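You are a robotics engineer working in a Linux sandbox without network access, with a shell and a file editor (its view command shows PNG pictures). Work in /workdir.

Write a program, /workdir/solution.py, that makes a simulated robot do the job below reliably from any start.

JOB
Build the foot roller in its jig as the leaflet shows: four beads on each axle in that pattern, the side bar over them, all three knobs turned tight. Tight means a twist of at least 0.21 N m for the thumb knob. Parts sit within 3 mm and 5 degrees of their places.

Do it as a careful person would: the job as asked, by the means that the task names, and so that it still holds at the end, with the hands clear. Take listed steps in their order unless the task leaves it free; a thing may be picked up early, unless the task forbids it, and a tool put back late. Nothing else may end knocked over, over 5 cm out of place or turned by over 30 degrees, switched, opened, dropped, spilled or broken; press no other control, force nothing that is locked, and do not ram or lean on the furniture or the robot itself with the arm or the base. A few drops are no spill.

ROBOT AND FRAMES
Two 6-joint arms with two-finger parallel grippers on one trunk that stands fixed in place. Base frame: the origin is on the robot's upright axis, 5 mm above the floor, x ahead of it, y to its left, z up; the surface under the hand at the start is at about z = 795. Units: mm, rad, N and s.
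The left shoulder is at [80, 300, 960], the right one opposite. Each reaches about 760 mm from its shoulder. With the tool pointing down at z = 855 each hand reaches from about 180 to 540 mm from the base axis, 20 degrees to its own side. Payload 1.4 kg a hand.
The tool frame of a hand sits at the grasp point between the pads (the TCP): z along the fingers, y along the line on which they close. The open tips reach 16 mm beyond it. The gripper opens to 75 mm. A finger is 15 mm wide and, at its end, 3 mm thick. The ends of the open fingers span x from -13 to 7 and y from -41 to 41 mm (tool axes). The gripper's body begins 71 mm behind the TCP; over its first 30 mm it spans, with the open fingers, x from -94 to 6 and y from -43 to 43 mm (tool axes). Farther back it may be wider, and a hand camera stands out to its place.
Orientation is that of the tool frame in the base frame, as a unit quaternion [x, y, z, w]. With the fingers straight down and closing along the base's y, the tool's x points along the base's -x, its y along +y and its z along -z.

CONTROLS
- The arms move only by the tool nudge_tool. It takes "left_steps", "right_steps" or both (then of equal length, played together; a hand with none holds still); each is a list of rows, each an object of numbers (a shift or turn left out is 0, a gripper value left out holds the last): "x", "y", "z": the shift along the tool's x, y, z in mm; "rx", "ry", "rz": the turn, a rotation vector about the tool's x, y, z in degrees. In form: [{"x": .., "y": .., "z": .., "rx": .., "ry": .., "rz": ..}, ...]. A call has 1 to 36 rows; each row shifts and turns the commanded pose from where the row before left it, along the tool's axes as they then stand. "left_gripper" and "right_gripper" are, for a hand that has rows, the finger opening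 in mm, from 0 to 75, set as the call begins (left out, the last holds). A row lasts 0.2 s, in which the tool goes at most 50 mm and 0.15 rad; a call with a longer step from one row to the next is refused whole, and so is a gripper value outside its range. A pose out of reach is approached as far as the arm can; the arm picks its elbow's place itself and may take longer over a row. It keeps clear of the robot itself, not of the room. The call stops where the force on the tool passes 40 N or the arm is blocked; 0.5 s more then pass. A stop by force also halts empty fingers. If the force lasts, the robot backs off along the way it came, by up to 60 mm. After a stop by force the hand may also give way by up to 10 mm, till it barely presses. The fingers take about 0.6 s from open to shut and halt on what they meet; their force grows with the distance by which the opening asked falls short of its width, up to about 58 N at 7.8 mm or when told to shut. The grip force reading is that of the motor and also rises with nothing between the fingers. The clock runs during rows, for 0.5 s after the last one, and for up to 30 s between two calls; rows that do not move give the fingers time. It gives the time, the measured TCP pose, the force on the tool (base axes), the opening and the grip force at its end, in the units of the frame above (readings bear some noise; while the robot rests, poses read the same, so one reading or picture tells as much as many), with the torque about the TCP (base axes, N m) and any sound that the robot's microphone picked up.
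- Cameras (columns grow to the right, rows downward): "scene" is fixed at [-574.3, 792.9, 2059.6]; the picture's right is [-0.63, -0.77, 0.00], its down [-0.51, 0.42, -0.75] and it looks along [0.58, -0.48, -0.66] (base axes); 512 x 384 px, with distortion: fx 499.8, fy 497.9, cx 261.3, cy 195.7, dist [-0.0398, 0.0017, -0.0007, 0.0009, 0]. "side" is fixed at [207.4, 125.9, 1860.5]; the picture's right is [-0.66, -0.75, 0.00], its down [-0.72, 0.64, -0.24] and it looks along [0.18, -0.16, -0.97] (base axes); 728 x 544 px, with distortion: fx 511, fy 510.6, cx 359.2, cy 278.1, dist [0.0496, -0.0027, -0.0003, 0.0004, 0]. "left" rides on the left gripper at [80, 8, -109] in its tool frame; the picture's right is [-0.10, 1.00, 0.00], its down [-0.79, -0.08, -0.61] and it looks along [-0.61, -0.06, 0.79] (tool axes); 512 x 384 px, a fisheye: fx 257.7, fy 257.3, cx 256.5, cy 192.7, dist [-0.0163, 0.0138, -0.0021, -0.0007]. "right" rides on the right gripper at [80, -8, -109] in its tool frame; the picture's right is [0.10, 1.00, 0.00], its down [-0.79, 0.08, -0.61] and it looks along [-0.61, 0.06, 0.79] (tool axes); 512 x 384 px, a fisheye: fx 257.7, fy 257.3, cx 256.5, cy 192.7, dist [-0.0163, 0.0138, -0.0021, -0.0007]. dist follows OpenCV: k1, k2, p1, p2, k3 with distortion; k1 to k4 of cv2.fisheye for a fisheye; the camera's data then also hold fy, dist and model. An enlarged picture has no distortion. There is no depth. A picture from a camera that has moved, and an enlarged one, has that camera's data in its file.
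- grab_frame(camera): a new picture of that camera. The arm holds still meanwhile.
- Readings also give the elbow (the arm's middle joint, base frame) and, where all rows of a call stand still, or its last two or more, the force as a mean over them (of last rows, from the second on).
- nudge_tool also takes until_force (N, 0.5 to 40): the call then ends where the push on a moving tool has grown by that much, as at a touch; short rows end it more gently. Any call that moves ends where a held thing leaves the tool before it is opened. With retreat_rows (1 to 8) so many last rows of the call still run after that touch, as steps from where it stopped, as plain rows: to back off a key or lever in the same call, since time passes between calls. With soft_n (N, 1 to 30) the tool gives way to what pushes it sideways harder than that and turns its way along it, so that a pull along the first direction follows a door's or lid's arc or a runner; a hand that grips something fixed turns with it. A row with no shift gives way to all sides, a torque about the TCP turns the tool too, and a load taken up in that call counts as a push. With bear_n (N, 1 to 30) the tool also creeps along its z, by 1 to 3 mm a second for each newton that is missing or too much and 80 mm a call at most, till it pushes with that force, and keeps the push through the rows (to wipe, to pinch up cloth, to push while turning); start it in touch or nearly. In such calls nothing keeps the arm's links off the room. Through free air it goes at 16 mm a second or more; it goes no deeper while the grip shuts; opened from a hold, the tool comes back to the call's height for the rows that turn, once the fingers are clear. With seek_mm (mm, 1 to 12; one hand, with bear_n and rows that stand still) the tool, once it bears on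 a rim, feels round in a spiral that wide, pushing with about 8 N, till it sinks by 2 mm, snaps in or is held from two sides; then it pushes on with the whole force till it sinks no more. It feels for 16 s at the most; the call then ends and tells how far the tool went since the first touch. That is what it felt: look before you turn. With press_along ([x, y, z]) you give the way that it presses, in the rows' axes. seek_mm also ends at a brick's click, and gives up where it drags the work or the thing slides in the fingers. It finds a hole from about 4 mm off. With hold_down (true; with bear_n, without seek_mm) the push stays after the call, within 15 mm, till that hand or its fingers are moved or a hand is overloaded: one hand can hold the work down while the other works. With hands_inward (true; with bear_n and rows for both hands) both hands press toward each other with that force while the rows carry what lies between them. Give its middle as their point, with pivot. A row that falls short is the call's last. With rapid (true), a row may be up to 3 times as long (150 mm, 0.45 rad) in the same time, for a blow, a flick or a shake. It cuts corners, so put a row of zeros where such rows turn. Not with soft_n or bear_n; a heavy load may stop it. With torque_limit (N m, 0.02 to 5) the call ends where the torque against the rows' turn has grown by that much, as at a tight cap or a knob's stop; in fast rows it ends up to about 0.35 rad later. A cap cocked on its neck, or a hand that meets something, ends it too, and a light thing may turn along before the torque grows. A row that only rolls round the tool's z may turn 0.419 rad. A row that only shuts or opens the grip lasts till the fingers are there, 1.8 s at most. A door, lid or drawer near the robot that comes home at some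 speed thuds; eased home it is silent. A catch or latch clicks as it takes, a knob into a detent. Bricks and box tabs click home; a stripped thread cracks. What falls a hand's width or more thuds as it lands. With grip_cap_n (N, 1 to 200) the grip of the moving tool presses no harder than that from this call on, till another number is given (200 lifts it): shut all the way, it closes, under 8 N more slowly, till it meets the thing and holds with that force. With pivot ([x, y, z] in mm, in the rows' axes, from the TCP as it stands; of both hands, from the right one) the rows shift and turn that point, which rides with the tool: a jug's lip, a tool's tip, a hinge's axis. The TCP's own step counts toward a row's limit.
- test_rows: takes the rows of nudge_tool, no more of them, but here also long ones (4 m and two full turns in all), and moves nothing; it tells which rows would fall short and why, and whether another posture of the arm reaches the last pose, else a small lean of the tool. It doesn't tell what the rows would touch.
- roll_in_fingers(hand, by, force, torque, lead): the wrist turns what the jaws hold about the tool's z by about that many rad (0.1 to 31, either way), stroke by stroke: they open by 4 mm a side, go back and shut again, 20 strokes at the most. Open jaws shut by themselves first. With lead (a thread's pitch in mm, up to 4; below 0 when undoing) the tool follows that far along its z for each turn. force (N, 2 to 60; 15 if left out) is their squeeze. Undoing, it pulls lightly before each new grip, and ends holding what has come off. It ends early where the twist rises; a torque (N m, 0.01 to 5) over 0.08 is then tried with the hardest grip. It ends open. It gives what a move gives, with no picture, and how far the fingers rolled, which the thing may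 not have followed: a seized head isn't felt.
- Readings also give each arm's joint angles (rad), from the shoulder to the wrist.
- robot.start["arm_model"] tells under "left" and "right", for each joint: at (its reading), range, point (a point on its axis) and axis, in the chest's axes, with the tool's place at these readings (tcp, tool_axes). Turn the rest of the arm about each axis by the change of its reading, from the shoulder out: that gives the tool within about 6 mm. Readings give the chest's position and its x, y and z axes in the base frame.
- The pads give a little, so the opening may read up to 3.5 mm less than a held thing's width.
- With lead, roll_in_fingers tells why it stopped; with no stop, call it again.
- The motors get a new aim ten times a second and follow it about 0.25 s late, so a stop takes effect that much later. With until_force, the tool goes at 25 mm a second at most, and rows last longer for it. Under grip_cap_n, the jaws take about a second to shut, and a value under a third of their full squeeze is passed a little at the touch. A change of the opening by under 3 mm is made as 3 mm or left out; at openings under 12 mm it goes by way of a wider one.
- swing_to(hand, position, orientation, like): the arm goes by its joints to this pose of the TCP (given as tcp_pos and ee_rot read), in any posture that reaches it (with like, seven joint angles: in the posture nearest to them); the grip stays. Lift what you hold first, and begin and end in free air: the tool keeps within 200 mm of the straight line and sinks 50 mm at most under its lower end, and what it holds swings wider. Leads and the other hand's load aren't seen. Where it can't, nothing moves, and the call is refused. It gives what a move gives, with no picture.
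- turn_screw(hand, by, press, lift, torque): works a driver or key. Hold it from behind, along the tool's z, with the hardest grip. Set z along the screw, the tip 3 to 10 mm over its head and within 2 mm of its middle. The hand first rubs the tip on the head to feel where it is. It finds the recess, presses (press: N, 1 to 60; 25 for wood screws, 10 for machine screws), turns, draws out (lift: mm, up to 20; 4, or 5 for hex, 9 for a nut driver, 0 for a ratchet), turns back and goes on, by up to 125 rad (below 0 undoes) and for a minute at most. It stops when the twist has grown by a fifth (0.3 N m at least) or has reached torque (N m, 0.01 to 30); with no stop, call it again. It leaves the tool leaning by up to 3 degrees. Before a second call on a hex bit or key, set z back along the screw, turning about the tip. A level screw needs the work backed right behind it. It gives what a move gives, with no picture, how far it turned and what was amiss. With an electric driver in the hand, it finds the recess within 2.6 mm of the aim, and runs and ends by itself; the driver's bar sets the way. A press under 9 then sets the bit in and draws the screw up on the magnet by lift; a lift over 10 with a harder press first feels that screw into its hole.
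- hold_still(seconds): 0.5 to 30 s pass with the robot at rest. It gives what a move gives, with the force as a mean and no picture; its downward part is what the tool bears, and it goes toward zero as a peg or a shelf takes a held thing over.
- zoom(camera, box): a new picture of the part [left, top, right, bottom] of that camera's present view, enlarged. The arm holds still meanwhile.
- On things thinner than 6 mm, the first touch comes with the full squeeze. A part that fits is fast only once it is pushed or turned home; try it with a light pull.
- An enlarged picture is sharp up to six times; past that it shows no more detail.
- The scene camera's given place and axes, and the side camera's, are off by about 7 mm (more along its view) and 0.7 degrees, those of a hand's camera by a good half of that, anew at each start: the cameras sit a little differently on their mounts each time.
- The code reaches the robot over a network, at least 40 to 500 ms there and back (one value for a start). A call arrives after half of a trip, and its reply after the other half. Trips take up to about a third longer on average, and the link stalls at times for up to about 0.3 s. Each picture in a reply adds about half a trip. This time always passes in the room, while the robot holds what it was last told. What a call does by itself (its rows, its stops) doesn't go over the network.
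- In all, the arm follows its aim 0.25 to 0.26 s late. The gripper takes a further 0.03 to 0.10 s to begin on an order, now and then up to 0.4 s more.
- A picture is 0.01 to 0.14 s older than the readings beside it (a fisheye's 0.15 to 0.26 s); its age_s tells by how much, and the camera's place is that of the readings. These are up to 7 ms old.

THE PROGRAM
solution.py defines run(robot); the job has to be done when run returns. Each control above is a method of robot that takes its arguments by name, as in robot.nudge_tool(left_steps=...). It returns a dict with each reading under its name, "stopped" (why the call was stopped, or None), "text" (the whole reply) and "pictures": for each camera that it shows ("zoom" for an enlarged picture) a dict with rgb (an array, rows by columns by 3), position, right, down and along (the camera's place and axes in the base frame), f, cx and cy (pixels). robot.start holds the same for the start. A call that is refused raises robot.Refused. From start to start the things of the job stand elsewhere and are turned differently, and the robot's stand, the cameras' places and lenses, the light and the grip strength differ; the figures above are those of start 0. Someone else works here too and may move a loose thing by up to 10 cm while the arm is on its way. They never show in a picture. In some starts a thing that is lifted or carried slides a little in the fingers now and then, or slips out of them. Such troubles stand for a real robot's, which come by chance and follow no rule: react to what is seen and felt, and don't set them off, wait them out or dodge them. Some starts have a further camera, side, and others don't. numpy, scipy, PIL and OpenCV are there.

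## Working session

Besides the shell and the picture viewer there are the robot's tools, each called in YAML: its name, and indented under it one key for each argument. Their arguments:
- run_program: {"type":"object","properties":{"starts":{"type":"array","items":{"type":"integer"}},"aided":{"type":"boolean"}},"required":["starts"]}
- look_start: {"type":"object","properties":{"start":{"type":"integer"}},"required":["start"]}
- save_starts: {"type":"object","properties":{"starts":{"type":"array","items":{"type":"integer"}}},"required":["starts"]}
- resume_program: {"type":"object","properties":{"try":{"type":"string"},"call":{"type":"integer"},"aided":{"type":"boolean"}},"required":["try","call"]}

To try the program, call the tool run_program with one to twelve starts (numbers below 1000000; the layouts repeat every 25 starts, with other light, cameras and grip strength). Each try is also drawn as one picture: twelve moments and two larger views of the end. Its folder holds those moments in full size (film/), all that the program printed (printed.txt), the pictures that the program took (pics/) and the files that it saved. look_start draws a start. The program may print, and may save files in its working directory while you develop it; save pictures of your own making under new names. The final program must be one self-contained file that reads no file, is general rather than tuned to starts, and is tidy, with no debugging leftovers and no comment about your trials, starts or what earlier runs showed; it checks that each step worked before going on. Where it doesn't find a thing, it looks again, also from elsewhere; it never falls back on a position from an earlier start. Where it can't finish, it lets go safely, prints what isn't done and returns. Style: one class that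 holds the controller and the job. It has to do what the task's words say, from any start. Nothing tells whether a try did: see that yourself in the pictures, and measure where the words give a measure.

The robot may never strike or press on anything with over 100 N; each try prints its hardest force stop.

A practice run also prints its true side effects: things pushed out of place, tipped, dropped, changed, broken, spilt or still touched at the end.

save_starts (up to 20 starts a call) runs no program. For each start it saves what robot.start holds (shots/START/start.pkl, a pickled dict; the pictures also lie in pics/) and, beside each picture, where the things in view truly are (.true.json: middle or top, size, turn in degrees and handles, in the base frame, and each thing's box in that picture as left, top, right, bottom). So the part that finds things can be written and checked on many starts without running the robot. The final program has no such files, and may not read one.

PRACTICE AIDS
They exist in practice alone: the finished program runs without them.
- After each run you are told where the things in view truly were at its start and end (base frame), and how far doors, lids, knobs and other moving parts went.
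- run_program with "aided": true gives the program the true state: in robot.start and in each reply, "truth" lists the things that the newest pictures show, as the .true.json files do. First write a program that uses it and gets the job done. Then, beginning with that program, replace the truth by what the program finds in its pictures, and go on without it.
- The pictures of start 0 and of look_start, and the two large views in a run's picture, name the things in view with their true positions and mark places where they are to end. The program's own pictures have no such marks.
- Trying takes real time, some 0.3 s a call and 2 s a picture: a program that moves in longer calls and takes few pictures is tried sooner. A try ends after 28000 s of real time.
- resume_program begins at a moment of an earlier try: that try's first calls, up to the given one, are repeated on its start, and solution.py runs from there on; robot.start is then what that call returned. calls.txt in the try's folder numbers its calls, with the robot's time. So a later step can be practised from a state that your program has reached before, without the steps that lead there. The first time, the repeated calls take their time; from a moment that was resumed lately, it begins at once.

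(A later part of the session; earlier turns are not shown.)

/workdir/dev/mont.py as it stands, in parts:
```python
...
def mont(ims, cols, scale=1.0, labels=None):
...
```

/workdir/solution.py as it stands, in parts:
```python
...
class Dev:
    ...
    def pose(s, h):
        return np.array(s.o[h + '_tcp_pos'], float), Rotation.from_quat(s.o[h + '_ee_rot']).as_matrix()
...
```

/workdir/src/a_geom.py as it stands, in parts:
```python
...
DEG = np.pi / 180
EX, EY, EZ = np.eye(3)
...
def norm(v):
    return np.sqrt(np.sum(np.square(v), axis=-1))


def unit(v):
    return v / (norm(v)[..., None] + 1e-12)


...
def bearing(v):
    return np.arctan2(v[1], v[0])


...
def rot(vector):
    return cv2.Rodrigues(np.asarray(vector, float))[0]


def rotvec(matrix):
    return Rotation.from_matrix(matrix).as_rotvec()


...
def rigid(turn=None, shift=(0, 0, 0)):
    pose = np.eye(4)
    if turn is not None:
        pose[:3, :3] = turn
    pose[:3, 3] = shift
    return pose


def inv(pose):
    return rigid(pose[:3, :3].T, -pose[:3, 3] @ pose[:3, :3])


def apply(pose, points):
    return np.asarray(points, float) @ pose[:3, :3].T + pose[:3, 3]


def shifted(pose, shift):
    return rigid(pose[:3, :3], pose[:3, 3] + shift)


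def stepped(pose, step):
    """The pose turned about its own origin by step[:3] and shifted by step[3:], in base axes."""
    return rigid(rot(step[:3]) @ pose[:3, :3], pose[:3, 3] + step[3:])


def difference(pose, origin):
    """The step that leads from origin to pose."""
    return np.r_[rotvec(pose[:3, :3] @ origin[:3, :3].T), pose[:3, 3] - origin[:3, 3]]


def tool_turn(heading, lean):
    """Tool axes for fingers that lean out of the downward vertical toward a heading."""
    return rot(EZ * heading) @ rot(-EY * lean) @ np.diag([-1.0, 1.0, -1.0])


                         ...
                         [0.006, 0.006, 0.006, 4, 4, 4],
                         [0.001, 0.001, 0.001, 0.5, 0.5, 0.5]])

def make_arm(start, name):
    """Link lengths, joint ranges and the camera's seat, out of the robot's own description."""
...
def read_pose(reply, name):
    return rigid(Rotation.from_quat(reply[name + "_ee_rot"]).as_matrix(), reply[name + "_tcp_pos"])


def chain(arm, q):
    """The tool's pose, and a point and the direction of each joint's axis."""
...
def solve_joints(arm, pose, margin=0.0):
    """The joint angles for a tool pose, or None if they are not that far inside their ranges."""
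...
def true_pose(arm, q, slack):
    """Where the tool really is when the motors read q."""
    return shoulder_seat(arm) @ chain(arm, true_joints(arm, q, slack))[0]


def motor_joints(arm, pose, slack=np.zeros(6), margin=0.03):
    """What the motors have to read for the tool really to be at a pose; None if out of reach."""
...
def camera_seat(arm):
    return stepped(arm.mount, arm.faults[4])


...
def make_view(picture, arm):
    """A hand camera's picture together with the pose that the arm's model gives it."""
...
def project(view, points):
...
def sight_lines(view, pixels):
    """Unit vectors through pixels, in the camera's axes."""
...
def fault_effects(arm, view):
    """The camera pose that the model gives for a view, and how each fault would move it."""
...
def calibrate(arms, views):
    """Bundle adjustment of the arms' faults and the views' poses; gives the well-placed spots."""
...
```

```bash
cd /workdir; cat > dev/t_cal2.py <<'EOF'
import sys,pickle,time; sys.path.insert(0,'src')
import a_geom; from a_geom import *
np.set_printoptions(precision=2, suppress=True, linewidth=220)
tf=track_features
for run in sys.argv[1:]:
    st,log=pickle.load(open('runs/'+run+'/log.pkl','rb')); cache=None
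    for fs in [1,.99,.995,1.005,1.01]:
        arms={h:make_arm(st,h) for h in ['left','right']}; views=[]
        for l in log:
            if l[0]=='move':
                for h,a in arms.items():
                    q=solve_joints(a,read_pose(l[2],h)); a.slack=np.clip(a.slack+(q-a.joints)/0.0026,-1,1); a.joints=q
            else: views.append(make_view(l[3],arms[l[1]]))
        for h in arms:
            m=(np.percentile([v.rgb.max(2) for v in views if v.hand==h],85,axis=0)>85).astype(np.uint8); m[310:,80:430]=0
            for v in views:
                if v.hand==h: v.open=m
        if cache is None: cache=tf(views)
        L=cache[2]; th=np.arccos(L[:,2])/fs; L2=np.c_[unit(L[:,:2])*np.sin(th)[:,None],np.cos(th)]
        a_geom.track_features=lambda v:(cache[0],cache[1],L2)
        sp,med=calibrate(list(arms.values()),views)
        print(run,fs,len(sp),'%.3f px'%(med*257),[np.sqrt((np.array([difference(v.pose,fault_effects(a,v)[0]) for v in views if v.hand==h])**2).mean(0))/([DEG]*3+[1]*3) for h,a in arms.items()])
        if fs==1: pickle.dump({h:a.faults for h,a in arms.items()},open('dev/cal%s.pkl'%run.split('start')[1],'wb')); pickle.dump(views,open('dev/views%s.pkl'%run.split('start')[1],'wb'))
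EOF
export OMP_NUM_THREADS=1; python3 dev/t_cal2.py 006_start0 > /tmp/a.txt & python3 dev/t_cal2.py 006_start1; wait; cat /tmp/a.txt
cat > dev/x_dev.py <<'EOF'
import pickle, time
np.set_printoptions(precision=2, suppress=True, linewidth=220)
class Dev:
    def __init__(s, robot, cal):
        s.r=robot; s.o=robot.start; s.arms={h:make_arm(s.o,h) for h in ('left','right')}
        for h,f in pickle.load(open(cal,'rb')).items(): s.arms[h].faults=f
        s.L,s.R=s.arms['left'],s.arms['right']; s.views=[]; s.f=open('log.txt','w'); s.data=[]
    def say(s,*a): print(*a,file=s.f,flush=True)
    def note(s,o):
        s.o=o
        for h,a in s.arms.items():
            q=solve_joints(a,read_pose(o,h)); a.slack=np.clip(a.slack+(q-a.joints)/0.0026,-1,1); a.joints=q; a.gap=o[h+'_finger_gap']
    def play(s,a,poses,grip=None,**kw):
        rows=[]
        for P in poses:
            d=inv(a.command)@P; a.command=P
            rows.append(dict(zip(['x','y','z','rx','ry','rz'],map(float,np.r_[d[:3,3],rotvec(d[:3,:3])/DEG]))))
        if grip is not None: kw[a.name+'_gripper']=grip
        for i in range(0,len(rows),36):
            s.note(s.r.nudge_tool(**{a.name+'_steps':rows[i:i+36]},**kw))
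            if s.o['stopped']: s.say('STOP',s.o['stopped']); break
    def playq(s,a,qs,**kw): s.play(a,[chain(a,q)[0] for q in qs],**kw)
    def go(s,a,T,step=30,hold=1,**kw):
        q=motor_joints(a,T)
        if q is None: s.say('UNREACH',T[:3,3]); return False
        P=chain(a,q)[0]; d=difference(P,a.command); n=int(max(1,np.ceil(norm(d[3:])/step),np.ceil(norm(d[:3])/0.13)))
        s.play(a,[stepped(a.command,d*min(1,(i+1)/n)) for i in range(n+hold)],**kw); return True
    def tool(s,a): return true_pose(a,a.joints,a.slack)
    def show(s,a,tag=''):
        h=a.name; s.say('%.1f'%s.o['clock'],tag,'at',s.tool(a)[:3,3],'lag',np.round((solve_joints(a,a.command)-a.joints)*1000,1),'F',s.o[h+'_contact_force'],'g',a.gap,s.o[h+'_grasp_force'],s.extra())
    def extra(s,o=None): return ' | '.join(x for x in (o or s.o)['text'].split('\n') if not x.startswith(('left_','right_','chest','clock','right joints','left joints')))
    def pic(s,a,at=None,radius=30,tag=''):
        if at is None: p=s.r.grab_frame(camera=a.name); pp=p['pictures'][a.name]
        else:
            v=make_view(s.r.start['pictures'][a.name],a); v.pose=s.tool(a)@camera_seat(a); c=project(v,at); w=max(43,257*radius/norm(at-v.pose[:3,3]))
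            c=np.clip(c,w,[511-w,383-w]); p=s.r.zoom(camera=a.name,box=[int(x) for x in np.r_[c-w,c+w]]); pp=p['pictures']['zoom']
        v=make_view(pp,a); v.tag=tag; v.truth=p.get('truth'); v.tools={h:s.tool(b) for h,b in s.arms.items()}; v.gaps={h:b.gap for h,b in s.arms.items()}; s.views.append(v); return v
    def save(s): pickle.dump(s.views,open('views.pkl','wb')); pickle.dump(s.data,open('data.pkl','wb'))
def TP(p,az,t): return rigid(tool_turn(az*DEG,t*DEG),p)
EOF
cat src/a_geom.py dev/x_dev.py > solution.py; cat >> solution.py <<'EOF'
def run(robot):
    d=Dev(robot,'/workdir/dev/cal0.pkl'); L,R=d.L,d.R
    try:
        for a in (L,R): d.go(a,shifted(d.tool(a),[0,0,70]))
        d.say(robot.test_rows(right_steps=[{'z':10},{'x':-300}])['text'])
        d.say(robot.test_rows(right_steps=[{'z':10}]))
        A=np.array([468,-31.5,930.])
        d.go(R,TP([360,-130,940],30,40)); d.go(R,TP([420,-70,935],25,50),hold=3); d.pic(R); d.pic(R,A+[0,0,5],20); d.pic(R,A-[0,0,40],95)
        d.go(L,TP([380,150,950],-60,50)); d.go(L,TP([395,60,935],-65,50),hold=3); d.pic(L); d.pic(L,A+[0,0,5],20); d.pic(L,A-[0,0,40],95); d.pic(L,d.tool(R)[:3,3],40);d.pic(L,apply(d.tool(R),[0,0,-70]),130)
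        d.go(L,TP([380,200,950],-60,30)); d.go(R,TP([360,-150,950],30,30))
        d.go(R,TP([380,-260,880],30,30)); d.go(R,TP([470,-280,838],-25,40),hold=3); d.pic(R,np.array([536,-316,817.]),28)
        d.go(R,TP([510,-235,838],25,40),hold=3); d.pic(R,np.array([558,-206,814.]),28)
        d.go(R,TP([380,-260,900],30,30)); d.go(R,TP([310,-200,880],80,30));d.go(R,TP([300,-150,850],95,40),hold=3); d.pic(R,np.array([284,-105,816.]),22); d.pic(R,np.array([371,-110,820.]),40)
        d.go(R,TP([330,-200,930],60,30))
        d.go(L,TP([380,220,900],-30,30)); d.go(L,TP([400,180,850],-55,40),hold=3); d.pic(L,np.array([418,133,816.]),22)
        d.go(L,TP([400,230,900],-20,30)); d.go(L,TP([395,322,900],0,30)); d.go(L,TP([395,335,850],-10,40),hold=3); d.pic(L,np.array([421,322,808.]),28)
        d.go(L,TP([380,250,950],-20,30))
        T=TP([468,-92,1000],27,40); d.go(R,TP([380,-150,1000],27,40)); d.go(R,T); q0=motor_joints(R,T); d.show(R,'go')
        rng=np.random.default_rng(0); amp=np.array([.016,.012,.025,.035,.03,.03])
        for k in range(3):
            d.playq(R,[q0+amp*(-1)**i*(1-i/12) for i in range(13)]); d.show(R,'dither12')
        for k in range(3):
            d.playq(R,[q0+amp*(-1)**(i//2+k)*(1-(i//2)/8) for i in range(17)]); d.show(R,'dither8x2')
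        for sg in ([1,1,1,1,1,1],[-1,-1,-1,-1,-1,-1],[1,1,-1,1,1,1]):
          for n in (3,8):
            for k in range(3):
                d.playq(R,[q0-1.5*amp*sg]*2+[q0-1.5*amp*sg*(1-(i+1)/n)**2 for i in range(n)]); d.show(R,'app%d %s'%(n,sg))
        for j in range(6):
            q=q0.copy()
            for s in [1]*14+[-1]*14:
                q[j]+=s*amp[j]/5; d.playq(R,[q]); d.data.append((j,q.copy(),R.joints.copy(),d.o['right_joint angles']))
                if j==0: d.pic(R,np.array([730,0,900.]),10,'bl')
        P=chain(R,q0+[.1,0,.1,0,0,0])[0]
        for k in range(2):
            d.note(robot.swing_to(hand='right',position=list(P[:3,3]),orientation=list(Rotation.from_matrix(P[:3,:3]).as_quat()))); R.command=P; d.show(R,'swing')
            d.play(R,[P]); d.show(R,'hold')
    finally:
        d.save()
EOF
```

```text
006_start1 1 1019 0.357 px [array([0.05, 0.07, 0.06, 0.31, 0.3 , 0.38]), array([0.07, 0.08, 0.09, 0.38, 0.35, 0.45])]
006_start1 0.99 999 0.378 px [array([0.08, 0.1 , 0.11, 0.31, 0.43, 0.58]), array([0.09, 0.1 , 0.12, 0.28, 0.3 , 0.45])]
006_start1 0.995 1014 0.364 px [array([0.06, 0.08, 0.08, 0.3 , 0.35, 0.47]), array([0.07, 0.09, 0.1 , 0.33, 0.31, 0.43])]
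006_start1 1.005 1019 0.361 px [array([0.05, 0.06, 0.06, 0.34, 0.28, 0.35]), array([0.07, 0.07, 0.09, 0.45, 0.41, 0.5 ])]
006_start1 1.01 1019 0.373 px [array([0.07, 0.06, 0.06, 0.39, 0.3 , 0.39]), array([0.08, 0.07, 0.1 , 0.53, 0.48, 0.56])]
006_start0 1 955 0.385 px [array([0.06, 0.09, 0.06, 0.32, 0.29, 0.5 ]), array([0.05, 0.07, 0.07, 0.35, 0.32, 0.22])]
006_start0 0.99 929 0.409 px [array([0.08, 0.11, 0.09, 0.4 , 0.39, 0.7 ]), array([0.09, 0.1 , 0.1 , 0.37, 0.37, 0.37])]
006_start0 0.995 947 0.391 px [array([0.07, 0.1 , 0.07, 0.34, 0.33, 0.6 ]), array([0.07, 0.09, 0.08, 0.34, 0.33, 0.28])]
006_start0 1.005 973 0.384 px [array([0.06, 0.08, 0.05, 0.33, 0.28, 0.45]), array([0.05, 0.07, 0.06, 0.38, 0.36, 0.27])]
006_start0 1.01 969 0.395 px [array([0.07, 0.08, 0.06, 0.37, 0.3 , 0.44]), array([0.05, 0.08, 0.07, 0.44, 0.43, 0.38])]
```

run_program:
  starts: [0]
  aided: true

```text
start 0: the program ran to its end; ended at 256 s after 263 calls; force stops 0; side effects: fr frame is still touched; picture: runs/007_start0/film.png
truly, at the start (base frame, mm): grooved roller bead middle [558.0, -206.0, 814.0], turned -113.0 degrees; knobbly roller bead middle [506.0, 197.0, 817.0], turned -85.0 degrees; knobbly roller bead middle [333.0, -276.0, 817.0], turned -88.0 degrees; grooved roller bead middle [271.0, 151.0, 817.0], turned -112.0 degrees; smooth roller bead middle [421.0, 322.0, 808.0], turned -29.0 degrees; grooved roller bead middle [409.0, -342.0, 815.0], turned 134.0 degrees; grooved roller bead middle [269.0, 252.0, 817.0], turned -108.0 degrees; smooth roller bead middle [325.0, -347.0, 814.0], turned -60.0 degrees; grooved roller bead middle [305.0, -188.0, 817.0], turned -21.0 degrees; knobbly roller bead middle [536.0, -316.0, 817.0], turned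 11.0 degrees; knobbly roller bead middle [350.0, 104.0, 817.0], turned 116.0 degrees; grooved roller bead middle [346.0, 280.0, 813.0], turned -62.0 degrees; roller side bar middle [368.0, -35.0, 820.0], turned -88.0 degrees; thumb knob middle [284.0, -105.0, 816.0], turned -1.0 degrees; thumb knob middle [418.0, 133.0, 816.0], turned -145.0 degrees; thumb knob middle [281.0, 80.0, 816.0], turned -168.0 degrees
truly, at the end (base frame, mm): grooved roller bead middle [558.0, -206.0, 814.0], turned -113.0 degrees; knobbly roller bead middle [506.0, 197.0, 817.0], turned -85.0 degrees; knobbly roller bead middle [333.0, -276.0, 817.0], turned -88.0 degrees; grooved roller bead middle [271.0, 151.0, 817.0], turned -112.0 degrees; smooth roller bead middle [421.0, 322.0, 808.0], turned -29.0 degrees; grooved roller bead middle [409.0, -342.0, 815.0], turned 134.0 degrees; grooved roller bead middle [269.0, 252.0, 817.0], turned -108.0 degrees; smooth roller bead middle [325.0, -347.0, 814.0], turned -60.0 degrees; grooved roller bead middle [305.0, -188.0, 817.0], turned -21.0 degrees; knobbly roller bead middle [536.0, -316.0, 817.0], turned 11.0 degrees; knobbly roller bead middle [350.0, 104.0, 817.0], turned 116.0 degrees; grooved roller bead middle [346.0, 280.0, 813.0], turned -62.0 degrees; roller side bar middle [368.0, -35.0, 820.0], turned -88.0 degrees; thumb knob middle [284.0, -105.0, 816.0], turned -1.0 degrees; thumb knob middle [418.0, 133.0, 816.0], turned -145.0 degrees; thumb knob middle [281.0, 80.0, 816.0], turned -168.0 degrees
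```

```bash
cd /workdir; cut -c1-330 runs/007_start0/log.txt | sed 's/ g 75.*//' ; python3 - <<'EOF'
import sys,pickle; sys.path[:0]=['src','dev']
from a_geom import *; from mont import mont
V=[v for v in pickle.load(open('runs/007_start0/views.pkl','rb')) if v.tag!='bl']
cv2.imwrite('v/a.png',mont([v.rgb[::-1,::-1,::-1] for v in V],5,0.75,list(range(len(V)))))
EOF
```

```text
right hand would fall short: row 2 (row 2: joint 4 at its end (1 is at the shoulder); short by 212.0 mm and 0.0 rad; no clear posture reaches the last pose from here)
{'stopped': None, 'text': 'every row is in reach', 'every row is in reach': '', 'truth': [{'name': 'grooved roller bead', 'centre': [558.0, -206.0, 814.0], 'size': [42.0, 42.0, 26.0], 'yaw': -113.0, 'tilt': 21, 'foot_top_z': [792.0, 836.0]}, {'name': 'knobbly roller bead', 'centre': [506.0, 197.0, 817.0], 'size': [42.0, 42.0, 26
47.8 go at [ 468.88  -95.24 1002.68] lag [  8.   12.7 -14.2  13.5  11.7  10.9] F [-2.7, -1.5, -0.7]
51.0 dither12 at [ 465.58  -96.47 1001.27] lag [  5.3  13.3 -12.3  -5.2   3.8   1. ] F [-2.4, -0.4, -0.8]
54.2 dither12 at [ 466.95  -95.02 1003.91] lag [ 1.5 12.  -4.2 -4.4 -3.  -1.4] F [-0.9, -1.7, -0.4]
57.5 dither12 at [ 467.15  -94.96 1003.57] lag [ 1.6  9.8 -2.  -6.4 -1.8  0.2] F [-0.8, -0.2, -0.4]
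61.5 dither8x2 at [ 468.64  -92.17 1005.49] lag [-2.3  6.4  6.  -1.5 -2.5 -2.3] F [-0.5, 0.6, 0.8]
65.5 dither8x2 at [ 467.23  -92.51 1002.13] lag [ 1.8  5.9 -2.7  1.   0.6  2.1] F [-0.1, -0.6, -0.6]
69.5 dither8x2 at [464.81 -94.   999.08] lag [-2.   7.2 -9.7 -6.7 -2.4 -4.2] F [-1.1, -0.1, -1.0]
71.2 app3 [1, 1, 1, 1, 1, 1] at [ 471.23  -91.43 1006.66] lag [ 5.4  5.1  6.8 10.2  5.4 10. ] F [-0.4, -0.8, -0.8]
72.8 app3 [1, 1, 1, 1, 1, 1] at [ 472.97  -90.97 1007.89] lag [ 7.   7.7  5.3 20.7  7.5  9.6] F [1.4, 0.6, 1.6]
74.5 app3 [1, 1, 1, 1, 1, 1] at [ 473.75  -90.71 1008.81] lag [ 7.7  7.1  7.3 22.4  8.7  8.2] F [0.6, -0.4, 1.2]
77.2 app8 [1, 1, 1, 1, 1, 1] at [ 473.02  -91.28 1008.94] lag [ 5.6  5.8 11.3 12.4  6.4 10.9] F [0.7, -0.9, 1.0]
79.8 app8 [1, 1, 1, 1, 1, 1] at [ 472.92  -90.54 1008.04] lag [ 5.9  6.3  7.1 19.7 13.2  8.1] F [0.7, 0.3, 0.8]
82.5 app8 [1, 1, 1, 1, 1, 1] at [ 473.46  -90.15 1010.19] lag [ 6.   6.4 13.4 14.9  9.6  5.6] F [-0.5, 0.4, 1.1]
84.1 app3 [-1, -1, -1, -1, -1, -1] at [460.28 -95.25 993.18] lag [ -6.1   5.4 -21.  -16.9  -9.2 -10.4] F [-2.1, -0.5, -2.1]
85.8 app3 [-1, -1, -1, -1, -1, -1] at [461.95 -95.29 996.1 ] lag [ -6.6   4.8 -12.2 -19.7 -15.9 -11.8] F [-0.8, -0.8, -1.2]
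87.4 app3 [-1, -1, -1, -1, -1, -1] at [461.22 -95.58 993.93] lag [ -7.5   4.5 -18.1 -15.8 -17.8 -12. ] F [-1.3, -0.5, -1.5]
90.0 app8 [-1, -1, -1, -1, -1, -1] at [460.93 -95.43 992.73] lag [ -7.8   3.2 -20.2 -14.3 -16.7 -15.4] F [-1.2, -0.7, -1.3]
92.6 app8 [-1, -1, -1, -1, -1, -1] at [460.75 -95.46 992.91] lag [ -6.8   3.1 -19.1 -17.3 -14.8 -13.1] F [-1.5, -1.1, -1.2]
95.2 app8 [-1, -1, -1, -1, -1, -1] at [463.02 -94.22 996.03] lag [ -6.2   4.3 -13.5 -10.4 -11.7  -7.9] F [-1.1, -0.3, -0.7]
96.9 app3 [1, 1, -1, 1, 1, 1] at [468.05 -93.99 998.11] lag [  8.4   4.8 -15.6  13.7   7.6   5.8] F [-2.3, -1.6, -1.5]
98.5 app3 [1, 1, -1, 1, 1, 1] at [469.54 -92.81 999.19] lag [  8.    3.1 -14.1  20.8  10.4   6.7] F [-0.6, 0.2, -1.0]
100.1 app3 [1, 1, -1, 1, 1, 1] at [467.37 -93.79 996.16] lag [  7.7   3.8 -21.   15.8  11.8   9.1] F [-1.6, -1.2, -0.6]
102.8 app8 [1, 1, -1, 1, 1, 1] at [467.42 -93.74 996.43] lag [  7.8   3.3 -19.8  14.6  10.1   9.9] F [-1.2, -2.2, -1.2]
105.4 app8 [1, 1, -1, 1, 1, 1] at [466.88 -94.26 994.32] lag [  8.8   3.  -26.3  19.4  12.   12.2] F [-2.3, -0.4, -2.2]
108.0 app8 [1, 1, -1, 1, 1, 1] at [466.96 -94.24 995.28] lag [  9.    3.8 -23.5  15.6   9.6  11.3] F [-2.0, -1.8, -2.0]
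253.9 swing at [429.85 -66.94 962.43] lag [  2.5 -14.4  12.3  -3.4 -14.2  -6.3] F [1.4, 1.3, 0.7]
254.7 hold at [429.8  -66.92 962.34] lag [  2.3 -14.4  12.   -3.3 -13.7  -4.7] F [1.3, -0.1, 0.0]
255.5 swing at [429.8  -66.92 962.34] lag [  2.3 -14.4  12.   -3.3 -13.7  -4.7] F [1.9, 0.4, 0.2]
256.4 hold at [429.8  -66.92 962.34] lag [  2.3 -14.4  12.   -3.3 -13.7  -4.7] F [2.4, 0.8, -0.4]
```

View /workdir/v/a.png

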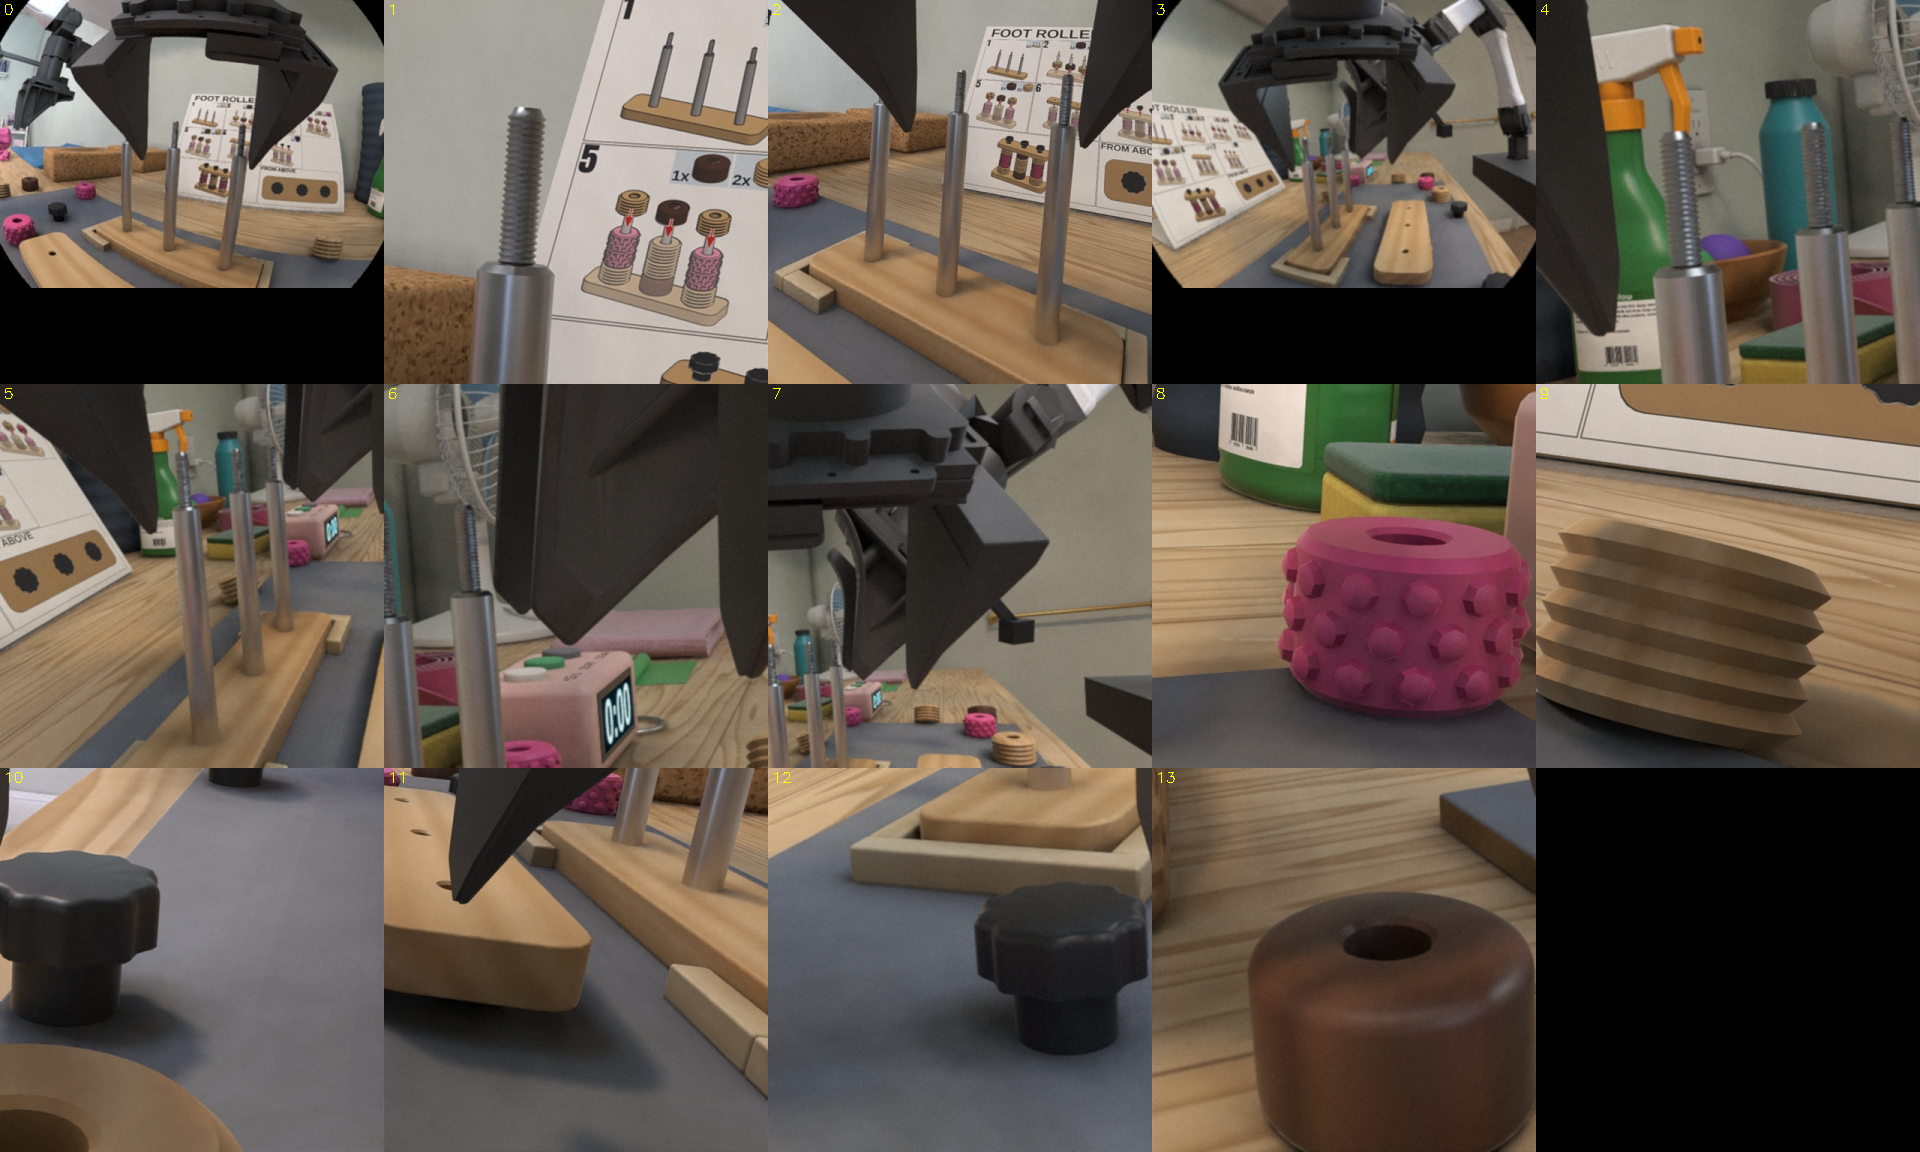

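```bash
cd /workdir; python3 - <<'EOF'
import sys,pickle; sys.path[:0]=['src','dev']
from a_geom import *
np.set_printoptions(precision=1, suppress=True, linewidth=250)
D=pickle.load(open('runs/007_start0/data.pkl','rb'))
for j in range(6):
    d=[x for x in D if x[0]==j]; c=np.array([x[1] for x in d]); q=np.array([x[2] for x in d])
    print(j,'step %.1f'%((c[1,j]-c[0,j])*1e3),(q[:,j]-c[0,j])*1e3); print('   others drift',np.ptp(q,axis=0)*1e3)
V=[v for v in pickle.load(open('runs/007_start0/views.pkl','rb')) if v.tag=='bl']
sift=cv2.SIFT_create(); k0,d0=sift.detectAndCompute(V[0].rgb,None); o=[]
for v in V:
    k,d=sift.detectAndCompute(v.rgb,None); m=[a for a,b in cv2.BFMatcher().knnMatch(d0,d,2) if a.distance<.6*b.distance]
    r0=sight_lines(V[0],[k0[a.queryIdx].pt for a in m])@V[0].pose[:3,:3].T; X=V[0].pose[:3,3]+r0*480
    e=np.median(np.array([k[a.trainIdx].pt for a in m])-project(v,X),0)/v.focal*480; o.append(np.r_[e,v.slack[0]])
print(np.array(o).T)
V=[v for v in pickle.load(open('runs/007_start0/views.pkl','rb')) if v.tag!='bl']
for i,X in [(8,[536,-316,817]),(9,[558,-206,814]),(10,[284,-105,816]),(12,[418,133,816]),(13,[421,322,808])]: print(i,project(V[i],X),V[i].focal/norm(X-V[i].pose[:3,3]))
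EOF
```

```text
0 step 3.2 [-7.4 -3.2 -2.8  2.5  5.2  7.5 10.2 13.8 17.2 23.  24.9 27.3 27.6 29.2 28.7 27.9 27.7 26.5 24.5 23.  23.  20.7 21.2 13.8 12.6 10.1  5.8  2.4]
   others drift [36.7  2.6 19.1 16.6  6.1  8.4]
1 step 2.4 [-6.8 -6.6 -6.6 -6.4 -6.2 -6.  -5.1  1.7  1.9  2.3  2.3  4.6 11.  11.2 11.2 11.1 11.6 11.6 10.2 10.  10.  10.   9.5 10.7 10.7 10.7 10.5 10.5]
   others drift [ 3.8 18.4  4.   4.   3.9  1.8]
2 step 5.0 [ 1.3  1.5  4.5  4.3  6.7 21.9 18.7 25.3 29.5 37.7 36.4 40.2 51.1 63.1 59.7 59.9 59.5 61.7 54.9 55.1 49.9 42.1 36.5 27.2 30.3 20.3 12.2 11.7]
   others drift [ 2.6  2.2 61.8  5.2  5.9  2.6]
3 step 7.0 [-7.7 -7.7 -3.9  1.6  5.3  9.4 32.  30.9 44.5 50.4 50.2 64.4 66.7 80.8 83.  84.6 80.4 73.1 67.  62.3 56.7 47.7 47.1 42.  29.8 27.6 15.9  0.4]
   others drift [ 1.5  3.  12.9 92.3  4.9  3.2]
4 step 6.0 [-6.8 -7.2  4.5 11.6 15.1 19.3 23.8 28.1 32.5 41.1 48.2 55.2 59.3 61.7 63.8 61.8 62.2 62.2 59.6 59.4 55.5 44.1 41.9 34.5 30.9 19.3 15.  13.1]
   others drift [ 1.8  3.   4.2  7.5 71.   2.3]
5 step 6.0 [-7.  -5.9 -1.6  5.  12.4 18.9 25.7 32.  38.8 41.6 50.3 56.6 63.5 65.6 65.6 65.4 63.5 63.5 63.5 52.3 50.3 41.9 41.2 29.3 27.2 16.4 14.4  5.2]
   others drift [ 2.1  3.1  5.9  6.   7.1 72.6]
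[[-0.  -0.  -0.9  0.4 -2.5 -1.7 -2.  -2.1 -1.9 -2.5 -3.3 -1.8 -2.4 -3.1 -3.4 -3.7 -3.8 -2.9 -3.1 -3.8 -4.2 -4.2 -3.3 -5.4 -4.7 -2.8 -3.7 -4.8]
 [-0.   0.3  0.1 -0.2  1.3 -0.7  0.3  0.  -0.3  0.2 -1.1 -0.8 -0.5 -1.3 -1.4 -1.6 -1.6 -2.2 -2.3 -2.4 -2.4 -2.1 -1.5 -2.4 -2.2 -1.6 -2.7 -2.7]
 [ 0.8  1.   1.   1.   1.   1.   1.   1.   1.   1.   1.   1.   1.   1.   0.8  0.5  0.4 -0.  -0.8 -1.  -1.  -1.  -0.8 -1.  -1.  -1.  -1.  -1. ]]
8 [262.7 261.1] [7.2 7.2]
9 [263.9 262.7] [8. 8.]
10 [253.1 265.9] [7.9 7.9]
12 [263.7 270.5] [7.3 7.3]
13 [265.4 280.2] [7.7 7.7]
```

```bash
cd /workdir; sed -i 's/\[0.001, 0.001, 0.001, 0.5, 0.5, 0.5\]/[0.002, 0.002, 0.002, 15, 15, 15]/' src/a_geom.py
python3 - <<'EOF'
s=open('dev/x_dev.py').read()
s=s.replace("        for h,f in pickle.load(open(cal,'rb')).items(): s.arms[h].faults=f","        if cal:\n            for h,f in pickle.load(open(cal,'rb')).items(): s.arms[h].faults=f")
open('dev/x_dev.py','w').write(s)
EOF
cat > dev/x_survey.py <<'EOF'
SURVEY=[(330,420,950,20,-10),(330,300,930,70,-15),(480,340,920,60,0),(500,330,920,0,15),(505,330,920,-85,0),(440,320,930,-60,-10),(300,300,930,0,-15),(300,160,930,-80,-10),(290,150,940,-10,-10),(300,60,950,0,0),(360,90,1000,-35,40),(390,200,1000,-15,20)]
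def run(robot):
    d=Dev(robot,None); L,R=d.L,d.R
    try:
        for a in (L,R): d.go(a,shifted(d.tool(a),[-30,20*a.side,80]),grip=0)
        for a in (L,R):
            for x,y,z,az,t in SURVEY:
                if d.go(a,TP([x,y*a.side,z],az*a.side,t),hold=2,step=40): d.pic(a,tag='survey')
            d.go(a,TP([360,330*a.side,960],-40*a.side,10))
        for h in d.arms:
            m=(np.percentile([v.rgb.max(2) for v in d.views if v.hand==h],85,axis=0)>85).astype(np.uint8); m[310:,80:430]=0
            for v in d.views:
                if v.hand==h: v.open=m
        t=time.time(); sp,med=calibrate([L,R],d.views); d.say(len(sp),med*257,time.time()-t)
        d.data=[d.arms,sp,robot.start['truth']]
        A=np.array([chain(d.arms[v.hand],v.joints)[0][:3,3] for v in d.views]); B=np.array([true_pose(d.arms[v.hand],v.joints,v.slack)[:3,3] for v in d.views])
        a0,b0=A-A.mean(0),B-B.mean(0); yaw=np.arctan2(np.sum(np.cross(a0,b0)[:,2]),np.sum(a0[:,:2]*b0[:,:2])); G=rigid(rot(EZ*yaw),B.mean(0)-rot(EZ*yaw)@A.mean(0)); d.data.append(G)
        th={tuple(t['centre']):t for v in d.views for t in v.truth}.values(); rng=np.random.default_rng(int(A[0,0]*100))
        bar=[t for t in th if 'bar' in t['name']][0]; J=apply(G,np.array(bar['centre'])+[100,0,0])
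        if abs(bar['yaw'])<45: J=apply(G,[575,-45,823])
        for a in (L,R):
            if a is R:
                d.go(L,TP([230,130,960],-90,40),grip=75)
                for az,t in [(0,0),(45,0),(90,0),(-45,0),(90,50),(0,40)]:
                    if d.go(R,TP([250,-160,930],az,t),grip=40,hold=2): d.pic(L,apply(d.tool(R),[0,0,-60]),140,'gripper')
                d.go(R,TP([330,-200,960],30,30)); d.go(L,TP([300,330,960],-40,10))
            for dy,az,t in [(90,-40,40),(30,-15,40)]:
                if d.go(a,TP(J+[-80,dy*a.side,120],az*a.side,t),grip=75,hold=2): d.pic(a,tag='jig'); d.pic(a,J+[0,0,70],100,'jigzoom')
            d.go(a,TP([J[0]-120,J[1]+220*a.side,930],-20*a.side,15))
            for t in sorted(th,key=lambda t:t['centre'][0]):
                c=apply(G,t['centre'])
                if (c[1]-J[1])*a.side<0 or (c[0]>J[0]-130 and abs(c[1]-J[1])<200): continue
                az=bearing(c-a.base)/DEG; dist=norm((c-a.base)[:2]); tl=np.clip((dist-440)/4,0,40); tl=rng.uniform(tl,max(tl,min(30,(dist-200)/4)))
                T=TP(c+[0,0,25],az,tl); T=shifted(T,-35*T[:3,2])
                if c[0]<J[0]-130 or 1: d.go(a,shifted(d.tool(a),[0,0,max(0,c[2]+90-d.tool(a)[2,3])]),hold=0)
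                if d.go(a,T,hold=2): d.pic(a,c,45,t['name'])
            d.go(a,shifted(d.tool(a),[-20,0,50]),hold=0); d.go(a,TP([360,330*a.side,960],-40*a.side,10))
    finally:
        d.save()
EOF
cat src/a_geom.py dev/x_dev.py dev/x_survey.py > solution.py; python3 - <<'EOF'
import pickle; from solution import *
st=pickle.load(open('shots/0/start.pkl','rb')); a=make_arm(st,'left')
for x,y,z,az,t in SURVEY: print(motor_joints(a,TP([x,y,z],az,t)))
EOF
```

```text
[ 0.4   0.43  1.47  1.42 -0.01  0.05]
[ 0.26  0.22  1.85  1.22  0.21 -0.94]
[ 0.17  0.73  1.06  1.35 -0.   -0.87]
[0.07 0.6  1.26 1.01 0.02 0.07]
[-0.03  0.73  1.06  1.35 -0.    1.45]
[-0.1   0.62  1.25  1.38 -0.14  0.94]
[-0.    0.31  1.75  1.35  0.   -0.  ]
[-0.7   0.28  1.75  1.25 -0.11  0.69]
[-0.5   0.33  1.64  1.33  0.05 -0.32]
[-0.7   0.39  1.48  1.28 -0.   -0.7 ]
[-0.61 -0.1   1.95  0.59 -0.   -0.  ]
[-0.3   0.12  1.61  1.06 -0.01 -0.03]
```

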